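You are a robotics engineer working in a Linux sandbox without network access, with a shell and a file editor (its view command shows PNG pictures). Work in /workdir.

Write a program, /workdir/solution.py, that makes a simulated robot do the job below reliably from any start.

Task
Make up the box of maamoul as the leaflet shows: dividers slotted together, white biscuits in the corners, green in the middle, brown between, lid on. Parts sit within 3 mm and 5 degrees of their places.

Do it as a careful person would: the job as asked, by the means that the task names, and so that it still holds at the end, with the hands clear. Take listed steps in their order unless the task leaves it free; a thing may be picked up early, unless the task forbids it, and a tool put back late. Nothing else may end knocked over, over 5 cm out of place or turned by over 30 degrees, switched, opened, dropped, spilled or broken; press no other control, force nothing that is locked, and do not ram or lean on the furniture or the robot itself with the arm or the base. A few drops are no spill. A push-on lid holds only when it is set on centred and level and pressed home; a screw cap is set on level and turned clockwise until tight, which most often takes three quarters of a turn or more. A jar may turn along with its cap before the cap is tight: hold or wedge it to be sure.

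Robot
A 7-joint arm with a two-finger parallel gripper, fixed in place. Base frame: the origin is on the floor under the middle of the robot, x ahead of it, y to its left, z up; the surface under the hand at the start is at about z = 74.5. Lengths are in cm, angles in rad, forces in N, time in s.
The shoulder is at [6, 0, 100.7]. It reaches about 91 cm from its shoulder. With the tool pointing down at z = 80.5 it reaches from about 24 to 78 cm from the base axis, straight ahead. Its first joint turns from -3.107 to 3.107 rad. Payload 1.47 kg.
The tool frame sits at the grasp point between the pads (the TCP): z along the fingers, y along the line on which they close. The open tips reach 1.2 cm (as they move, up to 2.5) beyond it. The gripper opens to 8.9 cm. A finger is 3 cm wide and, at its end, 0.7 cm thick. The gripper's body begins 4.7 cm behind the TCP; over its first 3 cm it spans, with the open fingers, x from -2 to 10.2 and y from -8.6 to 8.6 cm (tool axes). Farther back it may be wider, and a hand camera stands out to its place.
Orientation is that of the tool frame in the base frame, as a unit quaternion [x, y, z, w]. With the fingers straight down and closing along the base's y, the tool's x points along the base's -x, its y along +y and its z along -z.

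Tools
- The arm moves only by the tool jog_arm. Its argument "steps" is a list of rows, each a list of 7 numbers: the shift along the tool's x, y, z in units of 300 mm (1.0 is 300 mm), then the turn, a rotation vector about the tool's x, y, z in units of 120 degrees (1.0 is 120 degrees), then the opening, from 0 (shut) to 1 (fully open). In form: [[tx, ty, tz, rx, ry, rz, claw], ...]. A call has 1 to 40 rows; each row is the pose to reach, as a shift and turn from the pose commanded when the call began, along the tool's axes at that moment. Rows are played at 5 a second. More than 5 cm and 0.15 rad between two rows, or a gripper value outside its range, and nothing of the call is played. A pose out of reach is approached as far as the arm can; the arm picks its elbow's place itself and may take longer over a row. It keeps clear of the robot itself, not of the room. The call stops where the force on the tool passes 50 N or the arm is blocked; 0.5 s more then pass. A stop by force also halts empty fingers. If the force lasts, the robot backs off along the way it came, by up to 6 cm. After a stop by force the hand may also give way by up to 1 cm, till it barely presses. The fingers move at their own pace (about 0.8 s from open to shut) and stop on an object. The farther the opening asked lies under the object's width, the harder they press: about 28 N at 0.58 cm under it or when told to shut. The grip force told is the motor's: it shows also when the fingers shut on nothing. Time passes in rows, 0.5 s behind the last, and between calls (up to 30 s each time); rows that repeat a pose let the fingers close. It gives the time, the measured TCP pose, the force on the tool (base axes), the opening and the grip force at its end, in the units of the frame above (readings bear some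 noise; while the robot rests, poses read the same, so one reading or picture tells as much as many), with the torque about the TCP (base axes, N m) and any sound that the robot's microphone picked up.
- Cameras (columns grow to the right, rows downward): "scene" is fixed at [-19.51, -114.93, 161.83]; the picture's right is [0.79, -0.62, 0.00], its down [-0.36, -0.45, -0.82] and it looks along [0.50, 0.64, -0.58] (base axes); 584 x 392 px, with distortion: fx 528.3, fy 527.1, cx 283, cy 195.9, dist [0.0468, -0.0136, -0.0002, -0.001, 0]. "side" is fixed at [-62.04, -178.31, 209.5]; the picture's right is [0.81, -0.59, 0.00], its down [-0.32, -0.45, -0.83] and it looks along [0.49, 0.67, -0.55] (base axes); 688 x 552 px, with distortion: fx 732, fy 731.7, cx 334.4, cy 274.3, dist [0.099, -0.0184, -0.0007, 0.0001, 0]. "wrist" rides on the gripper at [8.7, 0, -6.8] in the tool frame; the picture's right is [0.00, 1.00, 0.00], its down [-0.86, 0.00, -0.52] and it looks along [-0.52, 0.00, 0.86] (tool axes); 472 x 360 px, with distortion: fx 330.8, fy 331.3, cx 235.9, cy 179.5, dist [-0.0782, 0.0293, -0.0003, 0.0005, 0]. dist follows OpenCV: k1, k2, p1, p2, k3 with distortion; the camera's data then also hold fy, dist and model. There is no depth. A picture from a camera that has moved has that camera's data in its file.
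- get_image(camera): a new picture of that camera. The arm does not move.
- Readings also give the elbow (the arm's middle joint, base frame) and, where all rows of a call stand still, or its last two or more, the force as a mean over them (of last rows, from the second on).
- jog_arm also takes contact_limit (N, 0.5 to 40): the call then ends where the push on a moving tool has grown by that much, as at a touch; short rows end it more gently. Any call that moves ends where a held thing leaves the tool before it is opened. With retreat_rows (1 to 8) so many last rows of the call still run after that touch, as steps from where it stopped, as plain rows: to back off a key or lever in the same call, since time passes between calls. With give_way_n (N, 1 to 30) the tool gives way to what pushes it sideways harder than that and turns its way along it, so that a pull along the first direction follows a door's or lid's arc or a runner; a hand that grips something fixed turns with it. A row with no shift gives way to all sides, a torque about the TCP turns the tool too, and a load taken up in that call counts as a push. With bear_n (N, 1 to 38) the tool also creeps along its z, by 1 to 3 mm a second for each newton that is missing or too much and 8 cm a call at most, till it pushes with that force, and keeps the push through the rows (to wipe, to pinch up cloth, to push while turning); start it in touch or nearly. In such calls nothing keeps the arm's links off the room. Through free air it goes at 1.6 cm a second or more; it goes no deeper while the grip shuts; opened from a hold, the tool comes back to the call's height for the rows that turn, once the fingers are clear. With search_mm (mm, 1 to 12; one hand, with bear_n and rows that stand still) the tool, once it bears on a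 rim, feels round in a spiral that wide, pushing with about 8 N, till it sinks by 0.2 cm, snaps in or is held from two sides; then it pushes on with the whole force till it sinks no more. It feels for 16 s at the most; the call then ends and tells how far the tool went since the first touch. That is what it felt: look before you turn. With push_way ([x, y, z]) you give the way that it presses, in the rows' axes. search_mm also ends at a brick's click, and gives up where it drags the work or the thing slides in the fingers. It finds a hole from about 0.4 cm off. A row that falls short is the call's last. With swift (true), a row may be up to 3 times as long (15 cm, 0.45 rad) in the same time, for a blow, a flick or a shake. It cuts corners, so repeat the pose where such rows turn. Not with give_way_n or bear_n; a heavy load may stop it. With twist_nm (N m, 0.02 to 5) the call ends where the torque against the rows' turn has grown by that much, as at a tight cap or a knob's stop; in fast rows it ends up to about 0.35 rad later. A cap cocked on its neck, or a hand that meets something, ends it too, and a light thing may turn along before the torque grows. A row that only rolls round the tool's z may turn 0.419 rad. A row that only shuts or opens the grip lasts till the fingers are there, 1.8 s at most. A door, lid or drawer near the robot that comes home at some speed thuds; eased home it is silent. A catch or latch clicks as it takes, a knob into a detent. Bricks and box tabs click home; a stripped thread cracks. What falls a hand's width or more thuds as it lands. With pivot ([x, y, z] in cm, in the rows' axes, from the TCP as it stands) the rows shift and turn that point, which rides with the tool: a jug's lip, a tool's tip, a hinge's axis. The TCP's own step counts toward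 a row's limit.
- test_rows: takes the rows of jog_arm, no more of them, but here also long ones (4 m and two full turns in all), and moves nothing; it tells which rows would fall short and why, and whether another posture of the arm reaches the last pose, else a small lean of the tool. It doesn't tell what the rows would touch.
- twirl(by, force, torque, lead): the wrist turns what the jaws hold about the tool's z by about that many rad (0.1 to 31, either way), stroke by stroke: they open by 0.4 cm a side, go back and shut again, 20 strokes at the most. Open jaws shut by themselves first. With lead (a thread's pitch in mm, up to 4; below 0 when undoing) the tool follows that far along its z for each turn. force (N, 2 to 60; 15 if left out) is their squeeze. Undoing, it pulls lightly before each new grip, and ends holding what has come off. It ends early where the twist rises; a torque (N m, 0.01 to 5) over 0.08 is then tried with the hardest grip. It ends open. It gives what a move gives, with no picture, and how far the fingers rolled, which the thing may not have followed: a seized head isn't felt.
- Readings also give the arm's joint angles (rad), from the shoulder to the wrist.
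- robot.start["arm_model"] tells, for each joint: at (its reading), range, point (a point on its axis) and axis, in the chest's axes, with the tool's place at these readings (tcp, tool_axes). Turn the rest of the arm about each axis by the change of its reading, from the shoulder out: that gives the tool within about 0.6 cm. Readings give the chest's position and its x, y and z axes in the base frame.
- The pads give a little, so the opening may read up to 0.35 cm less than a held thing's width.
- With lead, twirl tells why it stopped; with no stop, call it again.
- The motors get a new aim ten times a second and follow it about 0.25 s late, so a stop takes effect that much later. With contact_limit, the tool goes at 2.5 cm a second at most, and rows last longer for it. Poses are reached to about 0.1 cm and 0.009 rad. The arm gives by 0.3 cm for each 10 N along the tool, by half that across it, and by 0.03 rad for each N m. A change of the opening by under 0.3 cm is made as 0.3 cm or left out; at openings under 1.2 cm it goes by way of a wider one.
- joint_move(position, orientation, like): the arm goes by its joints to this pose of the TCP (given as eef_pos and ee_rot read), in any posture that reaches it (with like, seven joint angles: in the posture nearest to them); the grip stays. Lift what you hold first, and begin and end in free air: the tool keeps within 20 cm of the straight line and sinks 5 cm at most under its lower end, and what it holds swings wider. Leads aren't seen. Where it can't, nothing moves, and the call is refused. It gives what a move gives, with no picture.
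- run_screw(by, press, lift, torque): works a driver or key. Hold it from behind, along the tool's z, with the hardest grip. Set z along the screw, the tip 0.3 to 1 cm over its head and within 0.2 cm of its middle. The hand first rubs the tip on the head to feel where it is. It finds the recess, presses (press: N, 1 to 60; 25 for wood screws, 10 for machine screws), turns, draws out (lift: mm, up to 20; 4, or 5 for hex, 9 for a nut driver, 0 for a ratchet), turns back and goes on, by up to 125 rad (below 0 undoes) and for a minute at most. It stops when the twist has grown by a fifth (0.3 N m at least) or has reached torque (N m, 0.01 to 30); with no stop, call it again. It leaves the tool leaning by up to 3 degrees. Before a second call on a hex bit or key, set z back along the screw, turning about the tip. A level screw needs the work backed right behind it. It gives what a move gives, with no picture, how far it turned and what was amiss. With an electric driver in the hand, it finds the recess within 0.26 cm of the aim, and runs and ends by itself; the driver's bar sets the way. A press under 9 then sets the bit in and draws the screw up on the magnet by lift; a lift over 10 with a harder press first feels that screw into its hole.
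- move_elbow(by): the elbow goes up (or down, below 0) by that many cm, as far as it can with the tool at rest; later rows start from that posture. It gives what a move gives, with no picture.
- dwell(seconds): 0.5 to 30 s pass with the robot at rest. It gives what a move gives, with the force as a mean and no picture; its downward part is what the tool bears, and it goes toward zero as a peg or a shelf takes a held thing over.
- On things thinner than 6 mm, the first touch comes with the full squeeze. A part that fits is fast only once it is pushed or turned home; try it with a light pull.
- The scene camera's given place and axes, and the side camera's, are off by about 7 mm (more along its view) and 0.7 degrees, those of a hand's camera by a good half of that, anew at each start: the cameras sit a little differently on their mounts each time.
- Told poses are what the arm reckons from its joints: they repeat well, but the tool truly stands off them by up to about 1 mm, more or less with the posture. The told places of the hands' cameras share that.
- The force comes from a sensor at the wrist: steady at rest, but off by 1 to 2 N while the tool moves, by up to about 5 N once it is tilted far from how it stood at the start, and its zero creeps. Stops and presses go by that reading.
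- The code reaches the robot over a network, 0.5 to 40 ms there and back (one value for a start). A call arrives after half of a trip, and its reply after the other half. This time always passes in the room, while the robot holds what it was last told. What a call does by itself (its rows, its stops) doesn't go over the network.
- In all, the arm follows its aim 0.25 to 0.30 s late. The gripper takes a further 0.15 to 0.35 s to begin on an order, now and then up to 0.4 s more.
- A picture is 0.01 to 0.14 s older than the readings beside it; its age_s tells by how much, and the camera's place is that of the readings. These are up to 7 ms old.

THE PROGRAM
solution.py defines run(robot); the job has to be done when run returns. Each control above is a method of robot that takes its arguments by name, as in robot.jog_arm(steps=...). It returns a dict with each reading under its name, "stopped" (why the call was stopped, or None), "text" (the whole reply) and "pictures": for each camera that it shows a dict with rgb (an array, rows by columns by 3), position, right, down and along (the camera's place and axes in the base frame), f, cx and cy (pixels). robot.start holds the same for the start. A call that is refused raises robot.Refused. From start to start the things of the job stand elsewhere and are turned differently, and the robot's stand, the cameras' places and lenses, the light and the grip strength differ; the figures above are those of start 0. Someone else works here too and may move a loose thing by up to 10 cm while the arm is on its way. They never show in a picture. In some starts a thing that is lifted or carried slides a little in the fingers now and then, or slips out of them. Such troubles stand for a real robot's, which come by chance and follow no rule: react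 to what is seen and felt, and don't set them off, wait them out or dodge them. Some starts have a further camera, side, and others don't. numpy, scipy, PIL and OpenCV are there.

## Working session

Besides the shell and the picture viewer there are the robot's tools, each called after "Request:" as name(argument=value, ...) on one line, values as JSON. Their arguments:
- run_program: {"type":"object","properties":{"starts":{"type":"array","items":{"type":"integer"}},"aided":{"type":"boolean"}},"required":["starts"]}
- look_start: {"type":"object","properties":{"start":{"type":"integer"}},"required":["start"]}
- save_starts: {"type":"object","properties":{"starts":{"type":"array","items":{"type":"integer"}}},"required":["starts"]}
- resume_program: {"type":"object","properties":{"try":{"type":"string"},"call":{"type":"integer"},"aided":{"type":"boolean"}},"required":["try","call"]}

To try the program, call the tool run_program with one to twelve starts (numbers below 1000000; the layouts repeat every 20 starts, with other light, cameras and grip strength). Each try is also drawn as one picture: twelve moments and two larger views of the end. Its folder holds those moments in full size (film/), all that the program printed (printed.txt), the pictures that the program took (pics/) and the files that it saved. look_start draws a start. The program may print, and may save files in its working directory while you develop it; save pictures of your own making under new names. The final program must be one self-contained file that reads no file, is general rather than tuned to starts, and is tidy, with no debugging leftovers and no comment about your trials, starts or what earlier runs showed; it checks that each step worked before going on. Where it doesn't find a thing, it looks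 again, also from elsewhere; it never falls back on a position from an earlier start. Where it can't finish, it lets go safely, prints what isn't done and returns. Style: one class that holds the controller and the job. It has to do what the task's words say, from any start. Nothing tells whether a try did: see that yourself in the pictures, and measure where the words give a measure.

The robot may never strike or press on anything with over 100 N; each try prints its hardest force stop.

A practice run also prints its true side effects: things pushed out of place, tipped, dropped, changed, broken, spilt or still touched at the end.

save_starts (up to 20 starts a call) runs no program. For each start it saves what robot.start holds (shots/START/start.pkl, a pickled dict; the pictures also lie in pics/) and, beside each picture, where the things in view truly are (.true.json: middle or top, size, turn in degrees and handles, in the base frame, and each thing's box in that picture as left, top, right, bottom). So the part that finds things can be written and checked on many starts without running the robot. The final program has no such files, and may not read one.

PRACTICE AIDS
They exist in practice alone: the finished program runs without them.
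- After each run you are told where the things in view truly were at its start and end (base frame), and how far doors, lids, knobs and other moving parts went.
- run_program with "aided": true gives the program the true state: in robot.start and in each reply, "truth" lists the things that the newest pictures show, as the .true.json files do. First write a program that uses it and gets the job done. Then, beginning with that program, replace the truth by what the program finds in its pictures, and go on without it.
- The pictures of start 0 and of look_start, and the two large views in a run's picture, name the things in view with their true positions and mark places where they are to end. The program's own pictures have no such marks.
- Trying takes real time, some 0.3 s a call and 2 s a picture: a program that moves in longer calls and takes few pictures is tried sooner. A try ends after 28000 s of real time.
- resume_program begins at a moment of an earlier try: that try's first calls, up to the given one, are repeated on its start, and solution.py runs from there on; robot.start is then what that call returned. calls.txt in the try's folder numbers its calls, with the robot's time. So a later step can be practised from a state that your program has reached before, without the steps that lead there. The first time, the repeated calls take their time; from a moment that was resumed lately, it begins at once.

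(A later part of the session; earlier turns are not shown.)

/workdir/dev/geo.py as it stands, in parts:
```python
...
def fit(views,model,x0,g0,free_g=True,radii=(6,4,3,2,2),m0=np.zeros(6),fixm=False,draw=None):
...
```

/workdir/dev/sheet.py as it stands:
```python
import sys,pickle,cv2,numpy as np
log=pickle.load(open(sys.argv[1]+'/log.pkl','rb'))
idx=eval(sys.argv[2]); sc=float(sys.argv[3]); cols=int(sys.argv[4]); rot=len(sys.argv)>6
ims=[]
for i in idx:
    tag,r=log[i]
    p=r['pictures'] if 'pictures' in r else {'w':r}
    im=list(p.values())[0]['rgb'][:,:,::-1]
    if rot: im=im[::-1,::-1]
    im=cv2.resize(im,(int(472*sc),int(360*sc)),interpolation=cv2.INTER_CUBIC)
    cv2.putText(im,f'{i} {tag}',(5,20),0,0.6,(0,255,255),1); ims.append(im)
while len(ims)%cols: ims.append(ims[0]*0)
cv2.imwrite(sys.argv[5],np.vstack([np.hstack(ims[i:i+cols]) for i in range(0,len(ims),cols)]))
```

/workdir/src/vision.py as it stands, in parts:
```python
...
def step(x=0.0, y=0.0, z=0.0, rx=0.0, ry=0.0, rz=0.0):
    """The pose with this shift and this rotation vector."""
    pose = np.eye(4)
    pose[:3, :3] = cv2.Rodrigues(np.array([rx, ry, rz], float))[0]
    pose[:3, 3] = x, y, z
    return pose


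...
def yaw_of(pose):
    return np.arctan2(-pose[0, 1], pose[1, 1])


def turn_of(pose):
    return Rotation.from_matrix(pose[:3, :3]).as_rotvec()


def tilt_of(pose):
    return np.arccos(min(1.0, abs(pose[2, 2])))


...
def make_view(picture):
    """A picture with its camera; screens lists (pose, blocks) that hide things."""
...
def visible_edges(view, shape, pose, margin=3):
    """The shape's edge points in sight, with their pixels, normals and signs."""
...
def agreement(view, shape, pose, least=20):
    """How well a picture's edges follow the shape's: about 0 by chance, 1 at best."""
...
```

View /workdir/start0/pics/000_scene.png

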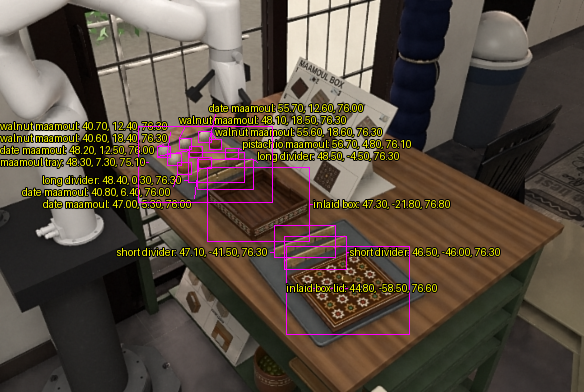

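```bash
cd /workdir && python3 dev/sheet.py runs/004_start0 "[0,1,2,3,5,10,21,22,28,40,41,46]" 0.9 4 v/s.png; python3 - <<'E'
import pickle,json
for r in ('002','003','004','006','007'):
    log=pickle.load(open(f'runs/{r}_start0/log.pkl','rb'))
    print(r,[f'{i}:{t}' for i,(t,_) in enumerate(log)])
s=pickle.load(open('shots/0/start.pkl','rb'))
print(s.keys()); print(s['pictures']['wrist'].keys()); print(s['arm_model'])
print(open('shots/0/pics/000_scene.true.json').read()[:2500])
E
```

```text
002 ['0:first', '1:leaf', '2:leaf', '3:leaf', '4:leaf', '5:leaf', '6:boxtop', '7:boxnear', '8:boxfar', '9:long divider', '10:long divider', '11:short divider', '12:short divider', '13:lid', '14:lid', '15:bisc', '16:bisc', '17:grip6', '18:grip5', '19:grip4', '20:grip3', '21:grip2', '22:grip1', '23:grip0']
003 ['0:box', '1:box', '2:box', '3:box', '4:box', '5:box', '6:box', '7:box', '8:box', '9:box', '10:box', '11:fine', '12:fine', '13:fine', '14:fine', '15:fine', '16:fine', '17:fine', '18:fine', '19:fine', '20:fine', '21:fine', '22:fineyaw', '23:fineyaw', '24:fineyaw', '25:fineyaw', '26:fineyaw', '27:fineyaw', '28:fineyaw', '29:fineyaw', '30:fineyaw', '31:fineyaw']
004 ['0:divlook', '1:divnear', '2:divat', '3:divheld', '4:lifted', '5:over', '6:hover', '7:hover', '8:hover', '9:hover', '10:hover', '11:hover', '12:hover', '13:hover', '14:hover', '15:hover', '16:hover', '17:hover', '18:hover', '19:hover', '20:placed', '21:after', '22:walnut maamoul', '23:bh', '24:bh', '25:bh', '26:bh', '27:bh', '28:date maamoul', '29:bh', '30:bh', '31:bh', '32:bh', '33:date maamoul', '34:bh', '35:pistachio maamoul', '36:bh', '37:bh', '38:bh', '39:bh', '40:lid', '41:lidheld', '42:lidup', '43:lidover', '44:lidover', '45:s', '46:lidon', '47:lidon']
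006 ['0:p', '1:p', '2:p', '3:p', '4:p', '5:p', '6:p', '7:p', '8:p', '9:p', '10:p', '11:p', '12:walnut maamoul', '13:b', '14:bh', '15:b', '16:bh', '17:b', '18:bh', '19:b', '20:bh', '21:b', '22:bh', '23:date maamoul', '24:b', '25:bh', '26:b', '27:bh', '28:b', '29:bh', '30:b', '31:bh', '32:b', '33:bh', '34:pistachio maamoul', '35:b', '36:bh', '37:b', '38:bh', '39:b', '40:bh', '41:b', '42:bh', '43:b', '44:bh']
007 ['0:walnut maamoul', '1:b', '2:b', '3:b', '4:b', '5:b', '6:b', '7:b', '8:b', '9:b', '10:b', '11:b', '12:b', '13:b', '14:b', '15:b', '16:b', '17:b', '18:b', '19:b', '20:b', '21:b', '22:b', '23:b', '24:b', '25:b', '26:b', '27:b', '28:b', '29:b', '30:b', '31:b', '32:b', '33:b', '34:date maamoul', '35:b', '36:b', '37:b', '38:b', '39:b', '40:b', '41:b', '42:b', '43:b', '44:b', '45:b', '46:b', '47:b', '48:b', '49:b', '50:b', '51:b', '52:b', '53:b', '54:b', '55:b', '56:b', '57:b', '58:b', '59:b', '60:b', '61:b', '62:b', '63:b', '64:b', '65:pistachio maamoul', '66:b', '67:b', '68:b', '69:b', '70:b', '71:b', '72:b', '73:b', '74:b', '75:b', '76:b', '77:b', '78:b', '79:b', '80:b', '81:b']
dict_keys(['stopped', 'text', 'time', 'eef_pos', 'ee_rot', 'force', 'wrist_torque', 'opening', 'finger_force', 'joint angles', 'elbow', 'chest position', 'chest axes', 'pictures', 'arm_model'])
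dict_keys(['position', 'right', 'down', 'along', 'f', 'cx', 'cy', 'fy', 'dist', 'model', 'age_s', 'rgb'])
{'at': [-0.74456, -0.24836, 0.29688, 2.141, 0.07662, 1.24006, 2.66198], 'range': [[-3.05433, 3.05433], [-2.02458, 2.05949], [-3.05433, 3.05433], [-0.05236, 3.15905], [-3.05433, 3.05433], [-1.65806, 3.10669], [-3.05433, 3.05433]], 'point': [[6.0, 0.0, 0.0], [6.0, 0.0, 0.0], [0.7, 4.88, 28.4], [5.32, 2.71, 29.64], [36.54, -12.91, 25.8], [36.54, -12.91, 25.8], [43.27, -16.43, 16.09]], 'axis': [[0.0, 0.0, 1.0], [0.6777, 0.7354, 0.0], [-0.1808, 0.1666, 0.9693], [0.4395, 0.8954, -0.0719], [0.8383, -0.4376, -0.3254], [0.4629, 0.8864, 0.0004], [-0.0005, 0.0007, -1.0]], 'slides': [False, False, False, False, False, False, False], 'tcp': [43.26, -16.41, 1.11], 'tool_axes': [[-1.0, 0.0017, 0.0005], [0.0017, 1.0, 0.0007], [-0.0005, 0.0007, -1.0]]}
{"time_s": 0.0, "things": [{"name": "inlaid box", "centre": [47.3, -21.8, 76.8], "size": [20.4, 18.6, 4.6], "yaw": -90.0, "tilt": 0, "foot_top_z": [74.5, 79.1], "box": [207, 167, 309, 241]}, {"name": "long divider", "centre": [48.4, 0.3, 76.3], "size": [19.5, 0.4, 2.6], "yaw": 1.0, "tilt": 0, "foot_top_z": [75.0, 77.6], "box": [188, 152, 244, 182]}, {"name": "short divider", "centre": [47.1, -41.5, 76.3], "size": [17.7, 0.4, 2.6], "yaw": -8.0, "tilt": 0, "foot_top_z": [75.0, 77.6], "box": [274, 225, 335, 257]}, {"name": "long divider", "centre": [48.5, -4.5, 76.3], "size": [19.5, 0.4, 2.6], "yaw": 1.0, "tilt": 0, "foot_top_z": [75.0, 77.6], "box": [197, 159, 253, 189]}, {"name": "short divider", "centre": [46.5, -46.0, 76.3], "size": [17.7, 0.4, 2.6], "yaw": -8.0, "tilt": 0, "foot_top_z": [75.0, 77.6], "box": [284, 236, 346, 269]}, {"name": "walnut maamoul", "centre": [40.6, 18.4, 76.3], "size": [4.0, 4.0, 2.6], "yaw": -89.0, "tilt": 0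, "foot_top_z": [75.0, 77.6], "box": [157, 146, 170, 157]}, {"name": "walnut maamoul", "centre": [40.7, 12.4, 76.3], "size": [4.0, 4.0, 2.6], "yaw": -52.0, "tilt": 0, "foot_top_z": [75.0, 77.6], "box": [167, 153, 181, 165]}, {"name": "walnut maamoul", "centre": [48.1, 18.5, 76.3], "size": [4.0, 4.0, 2.6], "yaw": -15.0, "tilt": 0, "foot_top_z": [75.0, 77.6], "box": [179, 138, 191, 149]}, {"name": "walnut maamoul", "centre": [55.6, 18.6, 76.3], "size": [4.0, 4.0, 2.6], "yaw": 22.0, "tilt": 0, "foot_top_z": [75.0, 77.6], "box": [198, 131, 211, 142]}, {"name": "date maamoul", "centre": [40.8, 6.4, 76.0], "size": [4.0, 4.0, 2.0], "yaw": -89.0, "tilt": 0, "foot_top_z": [75.0, 77.0], "box": [177, 162, 191, 174]}, {"name": "date maamoul", "centre": [48.2, 12.5, 76.0], "size": [4.0, 4.0, 2.0], "yaw": -52.0, "tilt": 0, "foot_top_z": [75.0, 77.0], "box": [189, 146, 202, 157]}, {"name": "date maamoul", "centre": [47.0, 5.3, 76.0], "size": [4.0, 4.0, 2.0], "yaw": -123.0, "tilt": 0, "foot_top_z": [75.0, 77.0], "box": [198, 157, 211, 168]}, {"name": "date maamoul", "centre": [55.7, 12.6, 76.0], "size": [4.0, 4.0, 2.0], "yaw": 22.0, "tilt": 0, "foot_top_z": [75.0, 77.0], "box": [209, 139, 221, 149]}, {"name": "pistachio maamoul", "centre": [56.7, 4.8, 76.1], "size": [4.0, 4.0, 2.2], "yaw": -99.0, "tilt": 0, "foot_top_z": [75.0, 77.2], "box": [225, 148, 238, 158]}, {"name": "inlaid box lid", "centre": [44.8, -58.5, 76.6], "size": [20.4, 18.6, 3.3], "yaw": -8.0, "tilt": 0, "foot_top_z": [75.0, 78.3], "box": [286, 246, 409, 334]}, {"name": "maa
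```

View /workdir/v/s.png

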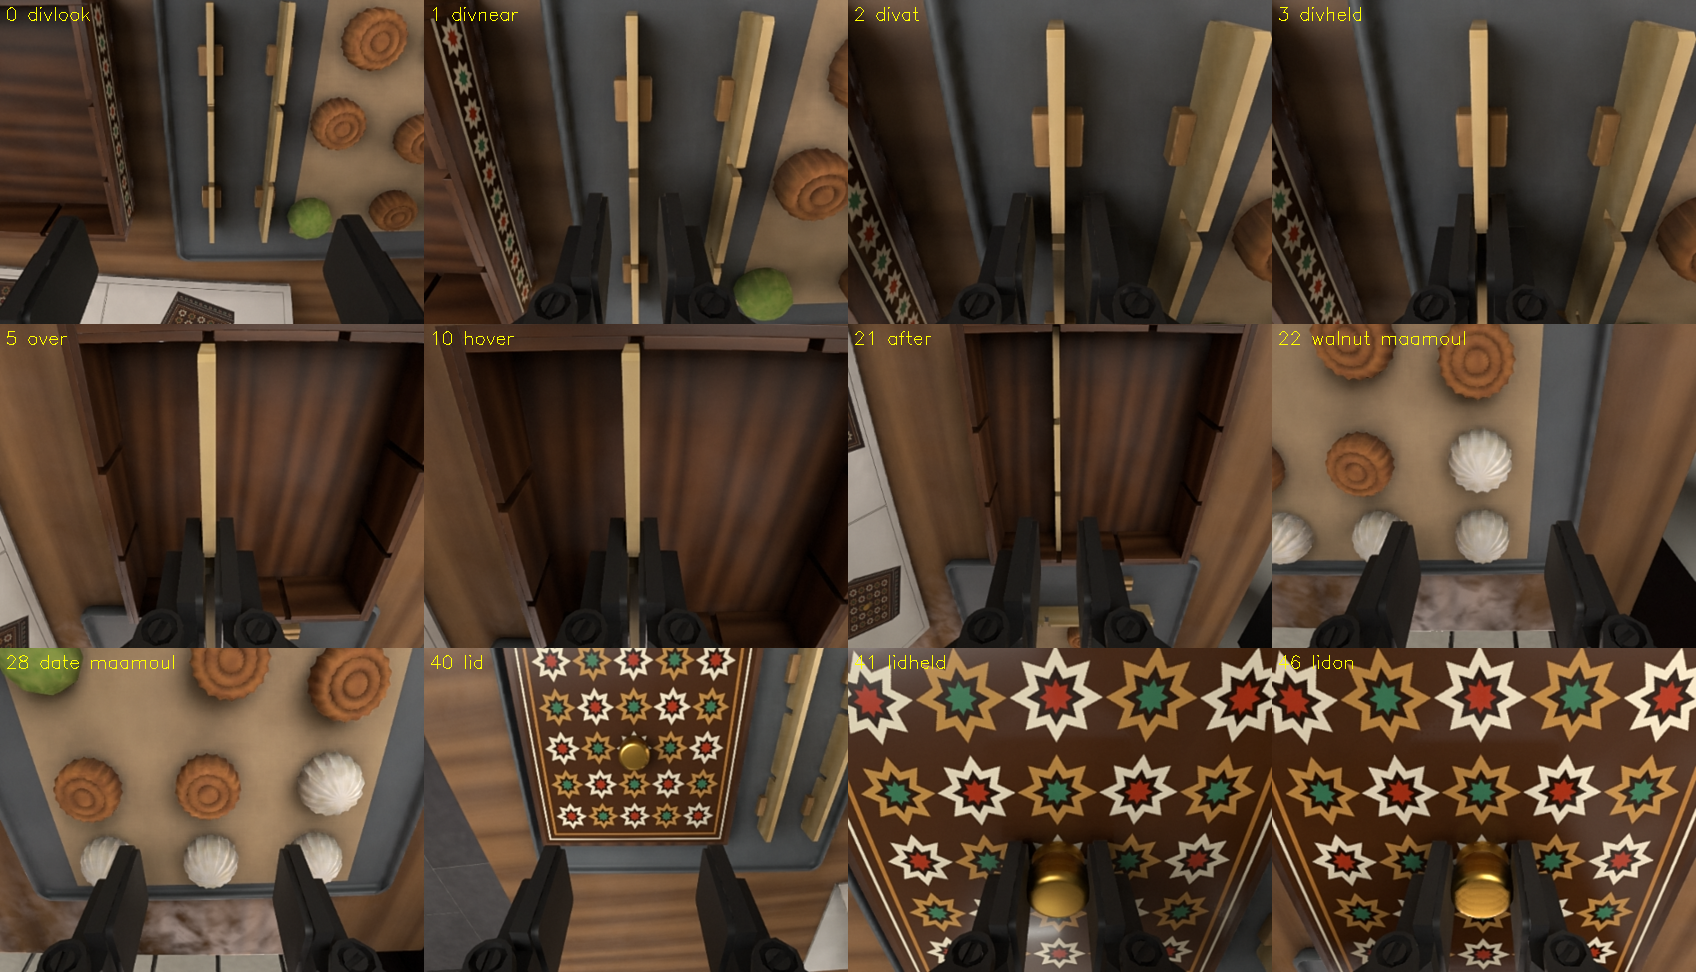

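```bash
cd /workdir && ls src dev && python3 - <<'E'
import pickle,json
log=pickle.load(open('runs/004_start0/log.pkl','rb'))
t,r=log[22]
print(r.keys(), r['text'], r['taken'])
print({k:v for k,v in r['pictures']['wrist'].items() if k!='rgb'})
for x in r['truth']: print(x)
E
head -30 runs/004_start0/calls.txt; ls runs/004_start0/pics | head
```

```text
dev:
base.py
e1.py
e2.py
e3.py
e4.py
e5.py
geo.py
sheet.py

src:
vision.py
dict_keys(['stopped', 'text', 'taken', 'truth', 'pictures']) taken 
{'position': array([40.46,  3.68, 92.52]), 'right': array([-1.    , -0.0013, -0.001 ]), 'down': array([-0.0016,  0.8558,  0.5174]), 'along': array([ 2.000e-04,  5.174e-01, -8.558e-01]), 'f': 330.8, 'cx': 235.9, 'cy': 179.5, 'fy': 331.3, 'dist': array([-0.0782,  0.0293, -0.0003,  0.0005,  0.    ]), 'model': 'radial', 'age_s': 0.039}
{'name': 'inlaid box', 'centre': [47.2, -21.7, 76.8], 'size': [20.4, 18.6, 4.6], 'yaw': -90.0, 'tilt': 0, 'foot_top_z': [74.5, 79.1]}
{'name': 'long divider', 'centre': [48.4, 0.3, 76.3], 'size': [19.5, 0.4, 2.6], 'yaw': 1.0, 'tilt': 0, 'foot_top_z': [75.0, 77.6]}
{'name': 'short divider', 'centre': [47.1, -41.5, 76.3], 'size': [17.7, 0.4, 2.6], 'yaw': -8.0, 'tilt': 0, 'foot_top_z': [75.0, 77.6]}
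{'name': 'long divider', 'centre': [50.1, -21.7, 76.4], 'size': [19.5, 0.4, 2.6], 'yaw': 90.0, 'tilt': 0, 'foot_top_z': [75.1, 77.7]}
{'name': 'short divider', 'centre': [46.5, -46.0, 76.3], 'size': [17.7, 0.4, 2.6], 'yaw': -8.0, 'tilt': 0, 'foot_top_z': [75.0, 77.6]}
{'name': 'walnut maamoul', 'centre': [40.6, 18.3, 76.3], 'size': [4.0, 4.0, 2.6], 'yaw': -89.0, 'tilt': 0, 'foot_top_z': [75.0, 77.6]}
{'name': 'walnut maamoul', 'centre': [40.7, 12.3, 76.3], 'size': [4.0, 4.0, 2.6], 'yaw': -52.0, 'tilt': 0, 'foot_top_z': [75.0, 77.6]}
{'name': 'walnut maamoul', 'centre': [48.1, 18.5, 76.3], 'size': [4.0, 4.0, 2.6], 'yaw': -15.0, 'tilt': 0, 'foot_top_z': [75.0, 77.6]}
{'name': 'walnut maamoul', 'centre': [55.6, 18.6, 76.3], 'size': [4.0, 4.0, 2.6], 'yaw': 22.0, 'tilt': 0, 'foot_top_z': [75.0, 77.6]}
{'name': 'date maamoul', 'centre': [40.8, 6.4, 76.0], 'size': [4.0, 4.0, 2.0], 'yaw': -89.0, 'tilt': 0, 'foot_top_z': [75.0, 77.0]}
{'name': 'date maamoul', 'centre': [48.2, 12.5, 76.0], 'size': [4.0, 4.0, 2.0], 'yaw': -52.0, 'tilt': 0, 'foot_top_z': [75.0, 77.0]}
{'name': 'date maamoul', 'centre': [47.0, 5.3, 76.0], 'size': [4.0, 4.0, 2.0], 'yaw': -123.0, 'tilt': 0, 'foot_top_z': [75.0, 77.0]}
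{'name': 'date maamoul', 'centre': [55.7, 12.6, 76.0], 'size': [4.0, 4.0, 2.0], 'yaw': 22.0, 'tilt': 0, 'foot_top_z': [75.0, 77.0]}
{'name': 'pistachio maamoul', 'centre': [56.7, 4.8, 76.1], 'size': [4.0, 4.0, 2.2], 'yaw': -99.0, 'tilt': 0, 'foot_top_z': [75.0, 77.2]}
{'name': 'inlaid box lid', 'centre': [44.8, -58.5, 76.6], 'size': [20.4, 18.6, 3.3], 'yaw': -8.0, 'tilt': 0, 'foot_top_z': [75.0, 78.3]}
{'name': 'maamoul tray', 'centre': [48.3, 7.3, 75.1], 'size': [31.0, 29.0, 1.3], 'yaw': -89.0, 'tilt': 0, 'foot_top_z': [74.5, 75.8]}
1 1.4 s joint_move
2 1.4 s get_image
3 3.2 s jog_arm
4 4.2 s jog_arm
5 4.3 s get_image
6 5.1 s jog_arm
7 5.2 s get_image
8 6.6 s jog_arm
9 6.6 s get_image
10 8.4 s jog_arm
11 8.4 s get_image
12 11.4 s joint_move
13 11.5 s get_image
14 12.5 s jog_arm
15 12.5 s get_image
16 13.6 s jog_arm
17 15.9 s jog_arm
18 16.7 s jog_arm
19 16.8 s get_image
20 17.9 s jog_arm
21 20.3 s jog_arm
22 21.1 s jog_arm
23 21.1 s get_image
24 22.3 s jog_arm
25 24.7 s jog_arm
26 25.5 s jog_arm
27 25.6 s get_image
28 26.8 s jog_arm
29 28.6 s jog_arm
30 29.4 s jog_arm
000_scene.json
000_scene.png
000_side.json
000_side.png
000_wrist.json
000_wrist.png
002_wrist.json
002_wrist.png
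005_wrist.json
005_wrist.png
```

```bash
cd /workdir && python3 - <<'E'
import pickle,cv2,numpy as np
ims=[]
for i in range(20):
    s=pickle.load(open(f'shots/{i}/start.pkl','rb'))
    im=s['pictures']['scene']['rgb'][:,:,::-1].copy()
    im=cv2.resize(im,(400,270),interpolation=cv2.INTER_AREA)
    cv2.putText(im,str(i),(5,20),0,0.7,(0,255,255),2); ims.append(im)
cv2.imwrite('v/s.png',np.vstack([np.hstack(ims[i:i+5]) for i in range(0,20,5)]))
E
```

```text
(no output)
```

View /workdir/v/s.png

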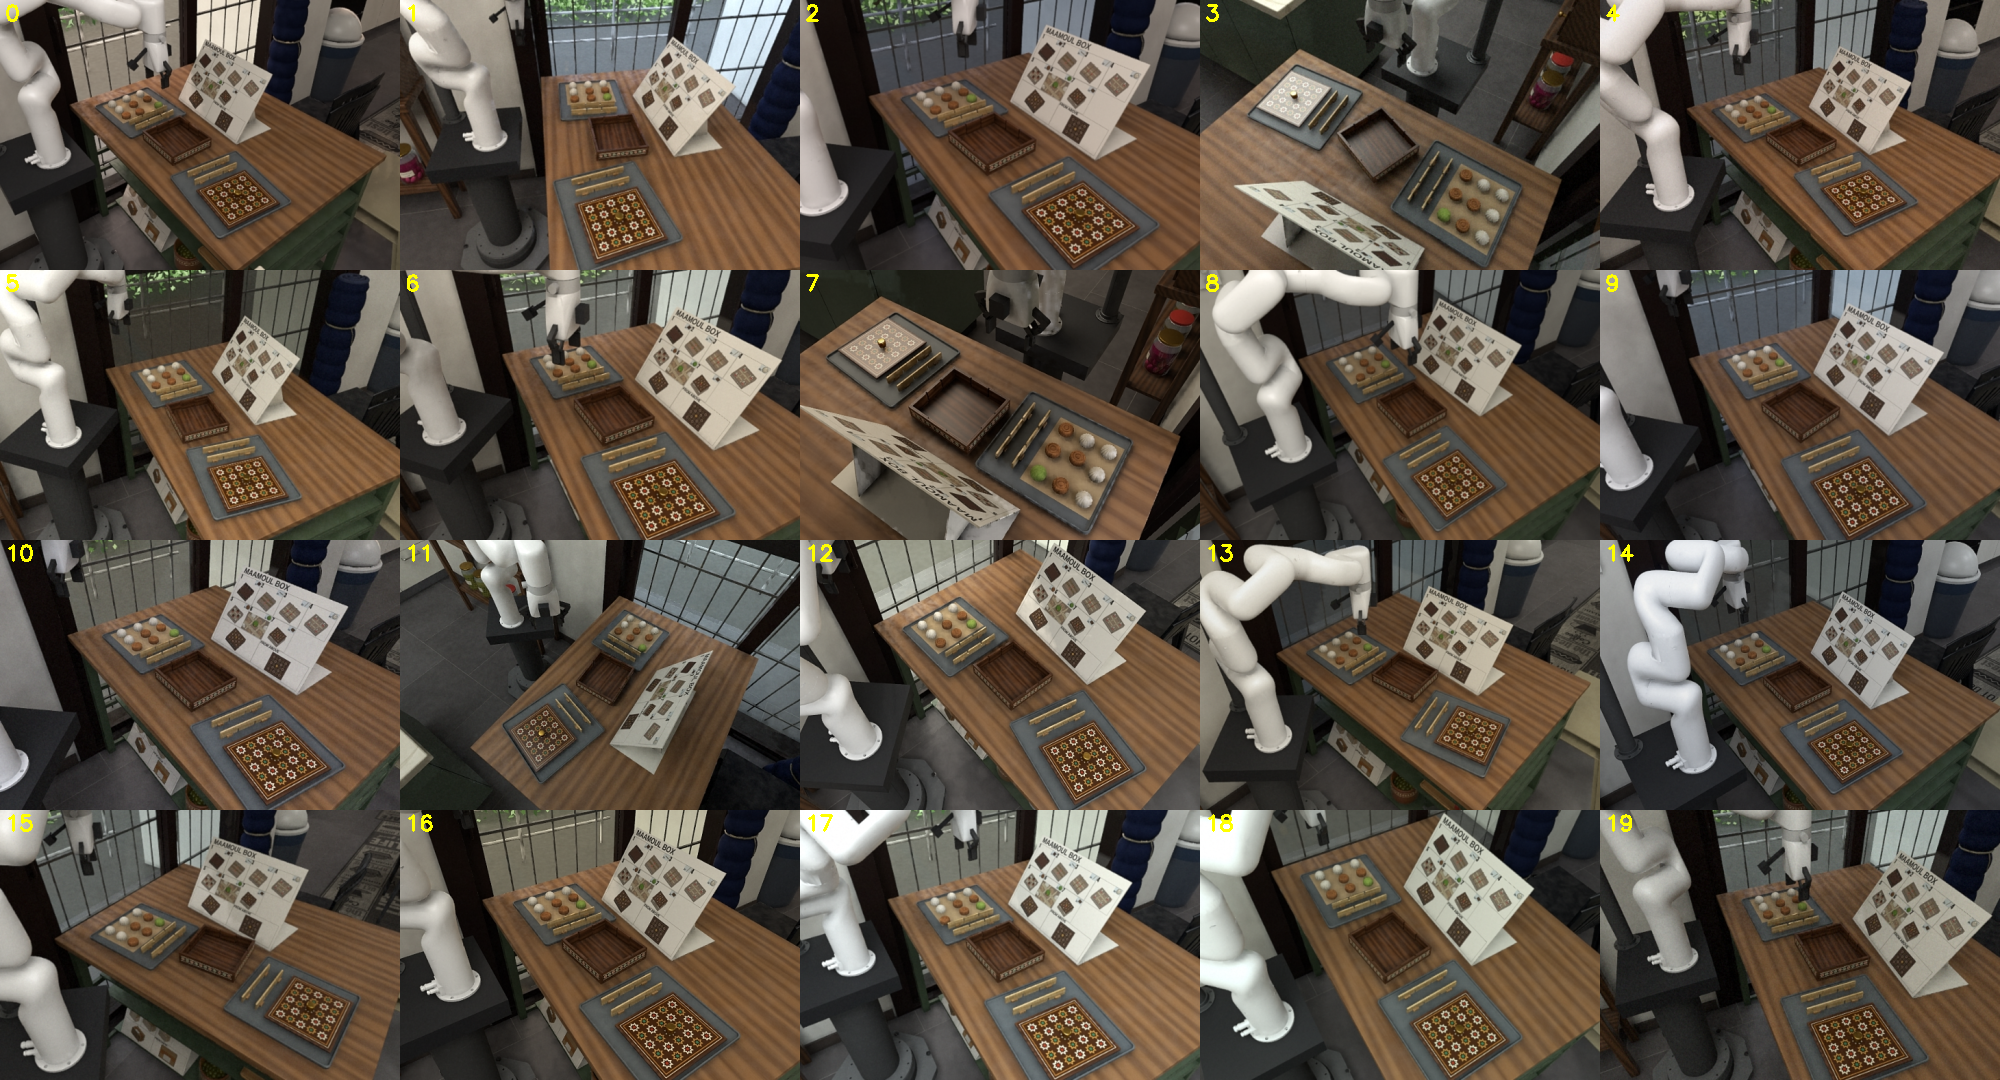

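```bash
cd /workdir && cat > dev/vt.py <<'E'
import sys,pickle,time; sys.path.insert(0,'/workdir/src')
from vision import *
np.set_printoptions(suppress=True,linewidth=200,precision=3)
def draw(view,items,sc=2,text=''):
    im=cv2.resize(np.uint8(255*np.clip(view.rgb[:,:,::-1]/255.,0,1)**.7),None,fx=sc,fy=sc,interpolation=cv2.INTER_CUBIC)
    for shape,pose in items:
        _,px,_,_=visible_edges(view,shape,pose)
        for u in px: cv2.circle(im,tuple(np.round((u+.5)*sc-.5).astype(int).tolist()),1,(255,255,0),-1)
    cv2.putText(im,text,(5,18),0,0.55,(0,255,255),1)
    return im
def sheet(ims,cols,out='v/s.png'):
    ims=list(ims)
    while len(ims)%cols: ims.append(ims[0]*0)
    cv2.imwrite(out,np.vstack([np.hstack(ims[i:i+cols]) for i in range(0,len(ims),cols)]))
def brief(p): return '%s %.2f t%.1f'%(np.round(p[:3,3],2),np.degrees(yaw_of(p)),np.degrees(tilt_of(p)))
E
cat > /tmp/t1.py <<'E'
import sys; sys.path.insert(0,'/workdir/dev')
from vt import *
DOWN=np.diag([1.,-1,-1,1])
E=[]
for i in range(40):
    s=pickle.load(open(f'shots/{i}/start.pkl','rb'))
    T=step(*s['eef_pos']); T[:3,:3]=Rotation.from_quat(s['ee_rot']).as_matrix()
    e=inv(T@DOWN)@make_view(s['pictures']['wrist']).camera
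    E.append(np.r_[e[:3,3],e[:3,2],e[:3,0]])
    if i<20: print(i,np.round(s['eef_pos'],1),np.round(s['joint angles'],2),s['chest position'],np.round(np.degrees(yaw_of(T@DOWN))))
print(np.mean(E,0),np.std(E,0))
log=pickle.load(open('runs/003_start0/log.pkl','rb'))
for t,r in log[11:]:
    v=make_view(r['pictures']['wrist']); h=v.camera@inv(e); print(t,h[:3,3],turn_of(h),yaw_of(h))
E
python3 /tmp/t1.py; grep -n "^go" runs/003_start0/printed.txt | tail -24 | cut -c1-120
```

```text
0 [ 43.3 -16.4 101.8] [-0.74 -0.25  0.3   2.14  0.08  1.24  2.66] [0.02, 0.0, 100.7] 180.0
1 [ 20.5  33.4 100.1] [ 1.15 -0.38  0.01  2.32  0.    1.2  -1.98] [-0.01, 0.01, 100.7] -180.0
2 [ 36.1  39.  102.4] [ 0.88  0.05  0.03  1.82 -0.    1.27 -2.23] [0.01, 0.01, 100.7] -180.0
3 [ 38.9   4.5 107.8] [ 1.34 -0.83 -0.77  2.15 -0.54  1.65 -2.43] [-0.01, -0.01, 100.7] -180.0
4 [ 24.   28.3 108.9] [ 1.   -0.48  0.    2.14  0.    1.48 -2.14] [-0.01, -0.0, 100.68] -180.0
5 [ 10.4  42.7 100.7] [ 1.44 -0.16  0.02  2.09  0.    1.21 -1.68] [-0.0, -0.01, 100.72] 180.0
6 [ 45.2  10.1 105. ] [ 1.65 -0.68 -1.04  2.03 -0.58  1.52 -2.38] [0.01, -0.01, 100.71] -180.0
7 [ 45.3   9.6 103.4] [ 1.67 -0.73 -1.07  2.07 -0.63  1.5  -2.35] [0.0, 0.0, 100.7] 180.0
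8 [ 44.6 -12.3 108.4] [-0.76 -0.27  0.39  1.96  0.1   1.43  2.74] [-0.01, -0.01, 100.7] 180.0
9 [  4.3  46.3 105. ] [ 1.58 -0.06  0.03  1.87  0.    1.33 -1.54] [-0.01, 0.01, 100.7] -180.0
10 [ 15.1  39.  107.1] [ 1.33 -0.26  0.01  2.02  0.    1.39 -1.8 ] [0.01, 0.0, 100.69] -180.0
11 [ 42.2  21.5 104.5] [ 0.91 -0.21 -0.34  2.02 -0.07  1.32 -2.55] [0.01, -0.0, 100.7] -180.0
12 [ -1.9  36.  105.9] [ 1.78 -0.37  0.    2.15  0.    1.37 -1.36] [0.0, -0.01, 100.7] -180.0
13 [ 37.1  30.6 101.4] [ 0.74 -0.14  0.03  2.05  0.    1.23 -2.37] [0.0, -0.01, 100.7] -180.0
14 [ 42.8  31.9 100. ] [ 0.67  0.04  0.05  1.9  -0.    1.2  -2.43] [0.03, 0.01, 100.7] -180.0
15 [ 15.5  43.1 105.5] [ 1.33 -0.13  0.02  1.93  0.    1.34 -1.79] [0.02, 0.02, 100.7] -180.0
16 [ 24.7  30.7 109.8] [ 1.02 -0.4   0.    2.05  0.    1.48 -2.12] [-0.01, 0.0, 100.7] 180.0
17 [ 49.6   1.5 103. ] [ 1.55 -0.62 -1.2   1.98 -0.58  1.44 -2.63] [0.01, 0.01, 100.69] 180.0
18 [ 39.9  35.  103.7] [ 0.8   0.03  0.    1.81  0.    1.31 -2.34] [0.01, 0.01, 100.69] -180.0
19 [ 43.8 -14.9 101.1] [-0.79 -0.26  0.38  2.16  0.1   1.22  2.68] [0.01, 0.0, 100.68] 180.0
[ 8.654  0.011  6.85  -0.517  0.    -0.856  0.    -1.    -0.   ] [0.063 0.051 0.045 0.001 0.001 0.001 0.001 0.    0.001]
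fine [ 47.217 -21.9    84.83 ] [ 0.    -0.    -1.572] -1.5716065673509074
fine [ 47.217 -21.9    84.83 ] [ 0.    -0.    -1.572] -1.5716065673509074
fine [ 47.217 -21.9    84.83 ] [ 0.    -0.    -1.572] -1.5715637861828016
fine [ 47.217 -21.9    84.83 ] [ 0.    -0.    -1.572] -1.5715637861828016
fine [ 47.367 -21.88   84.82 ] [ 0.001 -0.001 -1.571] -1.5710919004517103
fine [ 47.347 -21.88   84.81 ] [ 0.    -0.    -1.571] -1.5711088582664168
fine [ 47.357 -21.88   84.81 ] [ 0.    -0.    -1.571] -1.5711088582664168
fine [ 47.347 -21.88   84.81 ] [ 0.    -0.    -1.571] -1.5711088582664168
fine [ 47.347 -21.88   84.81 ] [ 0.    -0.    -1.571] -1.5712016399273565
fine [ 47.216 -21.908  84.813] [ 0.     0.    -1.571] -1.5714878765529385
fine [ 47.236 -21.908  84.822] [ 0.     0.    -1.571] -1.571354134777288
fineyaw [ 47.226 -21.898  84.812] [ 0.     0.    -1.571] -1.5713282447562262
fineyaw [ 47.226 -21.898  84.812] [ 0.     0.    -1.571] -1.571421019764176
fineyaw [ 47.222 -21.88   84.8  ] [ 0.    -0.    -1.563] -1.562630780061891
fineyaw [ 47.224 -21.88   84.8  ] [ 0.    -0.    -1.563] -1.5628422169858385
fineyaw [ 47.224 -21.88   84.8  ] [ 0.    -0.    -1.563] -1.562868097105427
fineyaw [ 47.215 -21.882  84.789] [-0.    -0.    -1.554] -1.5538911443068266
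fineyaw [ 47.215 -21.882  84.789] [-0.    -0.    -1.554] -1.5539839146395216
fineyaw [ 47.21  -21.899  84.801] [-0.     0.    -1.563] -1.5628246429418975
fineyaw [ 47.21  -21.899  84.801] [-0.     0.    -1.563] -1.5627318709794913
fineyaw [ 47.21  -21.902  84.818] [-0.    -0.    -1.572] -1.5718438101140872
59:go t=54.7 [ 47.3 -21.8  85. ] err [-0.01 -0.02 -0.03] [ 0.0014  0.0014 -0.0028] F [0.4, -0.1, 0.0] T [0.01, 0.06, -0.
60:go t=55.5 [ 47.3  -21.8   84.95] err [-0.01 -0.01  0.02] [ 0.0014  0.0014 -0.0028] F [0.3, 0.1, 0.2] T [-0.03, 0.04, 
61:go t=56.3 [ 47.3 -21.8  84.9] err [-0.01  0.   -0.04] [ 0.0014  0.0014 -0.0028] F [0.3, -0.3, 0.5] T [0.05, 0.04, 0.0
62:go t=57.1 [ 47.3  -21.8   84.85] err [0.   0.   0.02] [ 0.0014  0.0014 -0.0028] F [0.1, -0.3, 0.6] T [0.05, 0.02, 0.0
63:go t=58.0 [ 47.3 -21.8  84.8] err [-0.02 -0.01 -0.05] [ 0.0014  0.0014 -0.0028] F [0.3, 0.3, 0.4] T [-0.05, 0.05, -0.
65:go t=58.8 [ 47.3 -21.8  84.8] err [-0.01 -0.01 -0.04] [ 0.0014  0.0014 -0.0048] F [0.1, 0.3, 0.1] T [-0.05, 0.02, 0.0
67:go t=59.6 [ 47.3 -21.8  84.8] err [-0.01 -0.01 -0.04] [ 0.0014  0.0014 -0.0068] F [0.0, 0.3, 0.5] T [-0.05, 0.0, -0.0
69:go t=60.5 [ 47.3 -21.8  84.8] err [-0.01 -0.01 -0.04] [0.0014 0.0014 0.0011] F [0.3, 0.3, 0.3] T [-0.06, 0.05, -0.01]
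71:go t=61.3 [ 47.3 -21.8  84.8] err [-0.02 -0.01 -0.04] [ 0.0014  0.0014 -0.0009] F [0.3, 0.3, 0.3] T [-0.05, 0.05, -0.
73:go t=62.2 [ 47.3 -21.8  84.8] err [-0.02 -0.01 -0.04] [ 0.0014  0.0014 -0.0049] F [0.4, 0.3, 0.4] T [-0.06, 0.06, -0.
75:go t=63.1 [ 47.3 -21.8  84.8] err [-0.02 -0.01 -0.04] [ 0.0014  0.0014 -0.0005] F [0.3, 0.3, 0.2] T [-0.04, 0.04, -0.
77:go t=63.9 [ 47.3 -21.8  84.8] err [-0.02 -0.01 -0.04] [0.0014 0.0014 0.0035] F [0.2, 0.1, 0.1] T [-0.02, 0.04, -0.01]
79:go t=64.8 [ 47.3 -21.8  84.8] err [-0.02 -0.01 -0.04] [ 0.0014  0.0014 -0.0009] F [0.3, 0.2, 0.3] T [-0.03, 0.04, -0.
81:go t=65.6 [ 47.3 -21.8  84.8] err [-0.02 -0.01 -0.04] [0.0014 0.0014 0.0031] F [0.5, 0.1, 0.3] T [-0.01, 0.08, -0.01]
83:go t=66.5 [ 47.3 -21.8  84.8] err [-0.02 -0.01 -0.04] [ 0.0014  0.0014 -0.0028] F [0.4, 0.6, 0.2] T [-0.1, 0.06, -0.0
85:go t=67.6 [ 47.3 -21.8  78.8] err [ 0.01  0.02 -0.03] [ 0.0014  0.0042 -0.0028] F [0.5, 0.5, 0.3] T [-0.07, 0.08, -0.
100:go t=73.1 [ 47.3 -21.8  76.3] err [0.01 0.03 1.24] [ 0.0014  0.0014 -0.0028] F [0.0, 0.5, 0.3] T [-0.09, 0.02, -0.01
102:go t=75.0 [ 47.3 -21.8  78.8] err [-0.03 -0.1   0.02] [ 0.0014  0.0014 -0.0028] F [0.4, -0.1, -0.1] T [-0.01, 0.07, 
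117:go t=79.5 [ 47.3 -21.8  76.3] err [-0.04  0.    1.29] [0.0014 0.0014 0.0057] F [0.4, 0.5, 1.0] T [-0.08, 0.06, -0.01
119:go t=81.4 [ 47.3 -21.8  78.8] err [-0.05  0.   -0.06] [-0.0057 -0.0057 -0.0028] F [0.3, 0.6, 0.0] T [-0.09, 0.06, 0.
134:go t=86.2 [ 47.3 -21.8  76.3] err [ 0.03 -0.05  1.2 ] [-0.0057 -0.0057 -0.0028] F [0.4, 0.3, 0.9] T [-0.05, 0.08, -0
136:go t=88.0 [ 47.3 -21.8  78.8] err [-0.02  0.    0.  ] [ 0.      0.0028 -0.0028] F [0.0, 0.4, 0.1] T [-0.07, -0.02, -
151:go t=93.0 [ 47.3 -21.8  76.3] err [ 0.03 -0.04  1.1 ] [ 0.      0.0028 -0.0028] F [-0.1, 0.1, 0.4] T [-0.03, 0.01, 0
153:go t=95.4 [ 47.3 -21.8  91.8] err [-0.06  0.04  0.07] [ 0.      0.     -0.0028] F [0.3, 0.5, 0.1] T [-0.08, 0.07, -0
```

```bash
cd /workdir && cat > /tmp/t2.py <<'E'
import sys,re; sys.path.insert(0,'/workdir/dev')
from vt import *
DOWN=np.diag([1.,-1,-1,1])
for i in (0,20,1,21,2,22):
    s=pickle.load(open(f'shots/{i}/start.pkl','rb'))
    T=step(*s['eef_pos']); T[:3,:3]=Rotation.from_quat(s['ee_rot']).as_matrix()
    e=inv(T@DOWN)@make_view(s['pictures']['wrist']).camera
    print(i,s['eef_pos'],s['pictures']['wrist']['position'],e[:3,3])
log=pickle.load(open('runs/003_start0/log.pkl','rb'))
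L=[l for l in open('runs/003_start0/printed.txt') if l.startswith('go')]
P=[]
for l in L:
    a=re.findall(r'\[([^\]]*)\]',l); P.append(np.array(a[0].split(),float)+np.array(a[1].split(),float))
P=np.array(P)
for t,r in log[:12]:
    v=make_view(r['pictures']['wrist']); h=v.camera@inv(e); p=P[norm(P-h[:3,3],axis=1).argmin()]
    print(t,np.degrees(yaw_of(h)).round(),h[:3,:3].T@(v.camera[:3,3]-p))
E
python3 /tmp/t2.py
```

```text
0 [43.26, -16.41, 101.82] [ 34.51 -16.42 108.68] [8.75  0.027 6.86 ]
20 [31.51, -25.83, 107.94] [ 22.78 -25.87 114.83] [8.73 0.04 6.89]
1 [20.53, 33.35, 100.13] [ 11.94  33.37 106.98] [ 8.59 -0.02  6.85]
21 [48.78, -21.72, 99.76] [ 40.18 -21.67 106.63] [ 8.6  -0.05  6.87]
2 [36.13, 38.97, 102.42] [ 27.55  38.94 109.31] [8.58  0.013 6.89 ]
22 [13.82, 33.7, 108.95] [  5.15  33.79 115.79] [ 8.684 -0.09   6.823]
box -180.0 [11.945  0.027  8.068]
box 180.0 [4.061 0.04  6.953]
box -135.0 [13.582 -0.    10.617]
box -90.0 [12.016 -0.008  8.052]
box -90.0 [ 4.088 -0.026  6.873]
box -45.0 [ 9.949 -0.033  9.144]
box -0.0 [13.49  -0.028 10.625]
box -0.0 [ 8.35  -0.11  11.566]
box 90.0 [11.937 -0.018  8.03 ]
box 90.0 [4.019 0.029 6.888]
box -180.0 [9.45  0.072 3.815]
fine -90.0 [ 8.693 -0.105  6.834]
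```

```bash
cd /workdir
cat >> dev/vt.py <<'E'
EYE=np.array([[0,-.8559,-.5171,8.655],[-1,0,0,0],[0,.5171,-.8559,6.85],[0,0,0,1.]])
M0=step(0.069,0.218,0.366,*np.radians([-0.138,0.006,0.112]))
def wv(r,w=8.9,mount=M0):
    v=make_view(r['pictures']['wrist']); h=v.camera@inv(EYE); v.camera=v.camera@mount; v.hand=h
    tip=np.interp(w,[2,3.9,4.5,6,8.9],[2.42,2.32,2.24,2.0,1.2])+.2
    v.screens=[(h,[b for s in (1,-1) for b in (((-1.75,s*(w/2-.2),-tip),(1.75,s*(w/2+.95),6)),((-1.75,s*w/2,2-tip),(1.75,s*(w/2+2.2),6)))])]
    return v
E
cat > /tmp/t3.py <<'E'
import sys; sys.path.insert(0,'/workdir/dev')
from vt import *
log=pickle.load(open('runs/004_start0/log.pkl','rb'))
K={'walnut maamoul':WHITE,'date maamoul':BROWN,'pistachio maamoul':GREEN}
ims=[]
for i,w in ((22,5.5),(23,3.9),(28,5.5),(29,3.9),(35,5.5),(36,3.9)):
    t,r=log[i]; v=wv(r,w); items=[]
    for x in r['truth']:
        if x['name'] in K:
            s=K[x['name']]; p=step(*x['centre'][:2],x['foot_top_z'][0])
            if len(visible_edges(v,s,p)[0])>20:
                q,_=fit([v],s,p,[1,1,.01,0,0,0]); q2,_=fit([v],s,p,[1,1,1,0,0,0]); print(i,s.name,(q-p)[:3,3],(q2-p)[:3,3],'%.2f'%agreement(v,s,q),len(visible_edges(v,s,p)[0])); items.append((s,q))
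    ims.append(draw(v,items,1.4,str(i)))
sheet(ims,3)
E
python3 /tmp/t3.py
```

```text
22 white biscuit [-0.077  0.345  0.001] [-0.077  0.023  0.325] 0.62 56
22 white biscuit [-0.055  0.173  0.001] [-0.043  0.088  0.173] 0.36 56
22 white biscuit [0.112 0.187 0.   ] [ 0.563  0.904 -0.674] 0.66 23
22 white biscuit [ 0.224  0.454 -0.   ] [-0.503 -0.342  0.707] 0.46 33
22 brown biscuit [-0.027 -0.031  0.001] [-0.025 -0.064  0.134] 0.57 43
22 brown biscuit [0.004 0.035 0.002] [-0.166 -0.141  0.462] 0.58 56
22 brown biscuit [0.068 0.043 0.001] [-0.133 -0.088  0.53 ] 0.52 32
23 white biscuit [-0.071  0.101  0.001] [-0.07  -0.446  0.468] 0.31 41
23 white biscuit [-0.047  0.078 -0.003] [-0.052  0.187 -0.15 ] 0.40 48
23 brown biscuit [-0.003 -0.007  0.006] [-0.002 -0.105  0.223] 0.45 53
23 brown biscuit [-0.011  0.06   0.002] [-0.243 -0.227  0.398] 0.55 40
23 brown biscuit [ 0.04   0.026 -0.   ] [ 0.216  0.097 -0.421] 0.54 22
28 white biscuit [-0.222  0.197  0.   ] [ 0.11  -0.267  0.576] 0.63 23
28 white biscuit [-0.188  0.074  0.   ] [ 0.057 -0.165  0.386] 0.51 56
28 white biscuit [-0.002  0.324 -0.001] [-0.034 -0.348  0.575] 0.57 56
28 white biscuit [0.141 0.19  0.   ] [-0.167 -0.241  0.538] 0.61 21
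28 brown biscuit [-0.082 -0.054  0.003] [ 0.161 -0.142  0.469] 0.41 44
28 brown biscuit [-0.034  0.005  0.004] [-0.007 -0.181  0.398] 0.59 56
28 brown biscuit [ 0.019 -0.031  0.001] [ 0.041 -0.093  0.205] 0.65 31
28 brown biscuit [0.071 0.064 0.005] [-0.137 -0.139  0.449] 0.53 56
28 green biscuit [0.001 0.077 0.   ] [-0.641 -0.167  1.437] 0.65 26
29 white biscuit [-0.029  0.048  0.   ] [ 0.198 -0.337  0.515] 0.25 43
29 white biscuit [-0.032  0.029 -0.001] [ 0.018  0.279 -0.305] 0.27 41
29 brown biscuit [-0.068 -0.025  0.002] [ 0.055 -0.11   0.291] 0.60 28
29 brown biscuit [0.014 0.077 0.002] [-0.132 -0.123  0.298] 0.45 55
29 brown biscuit [-0.039  0.024  0.   ] [-0.024 -0.031  0.091] 0.52 33
29 brown biscuit [-0.033  0.12   0.003] [-0.259 -0.202  0.422] 0.55 39
35 white biscuit [-0.415  0.156  0.   ] [-0.072 -0.234  0.308] 0.81 26
35 white biscuit [-0.084 -0.068  0.001] [ 0.545 -0.811  0.795] 0.65 31
35 white biscuit [-0.172  0.271  0.001] [-0.058 -0.929  0.765] 0.56 56
35 brown biscuit [-0.181 -0.073  0.002] [ 0.034 -0.331  0.401] 0.72 38
35 brown biscuit [-0.057 -0.163  0.002] [ 0.199 -0.392  0.569] 0.61 56
35 green biscuit [-0.083  0.13   0.002] [-0.101 -0.073  0.353] 0.64 56
36 brown biscuit [-0.292  0.186  0.001] [ 0.185 -0.4    0.428] 0.55 27
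36 brown biscuit [-0.014  0.097  0.002] [ 0.355 -0.401  0.526] 0.54 27
36 green biscuit [-0.025  0.086  0.002] [-0.025 -0.348  0.704] 0.40 42
```

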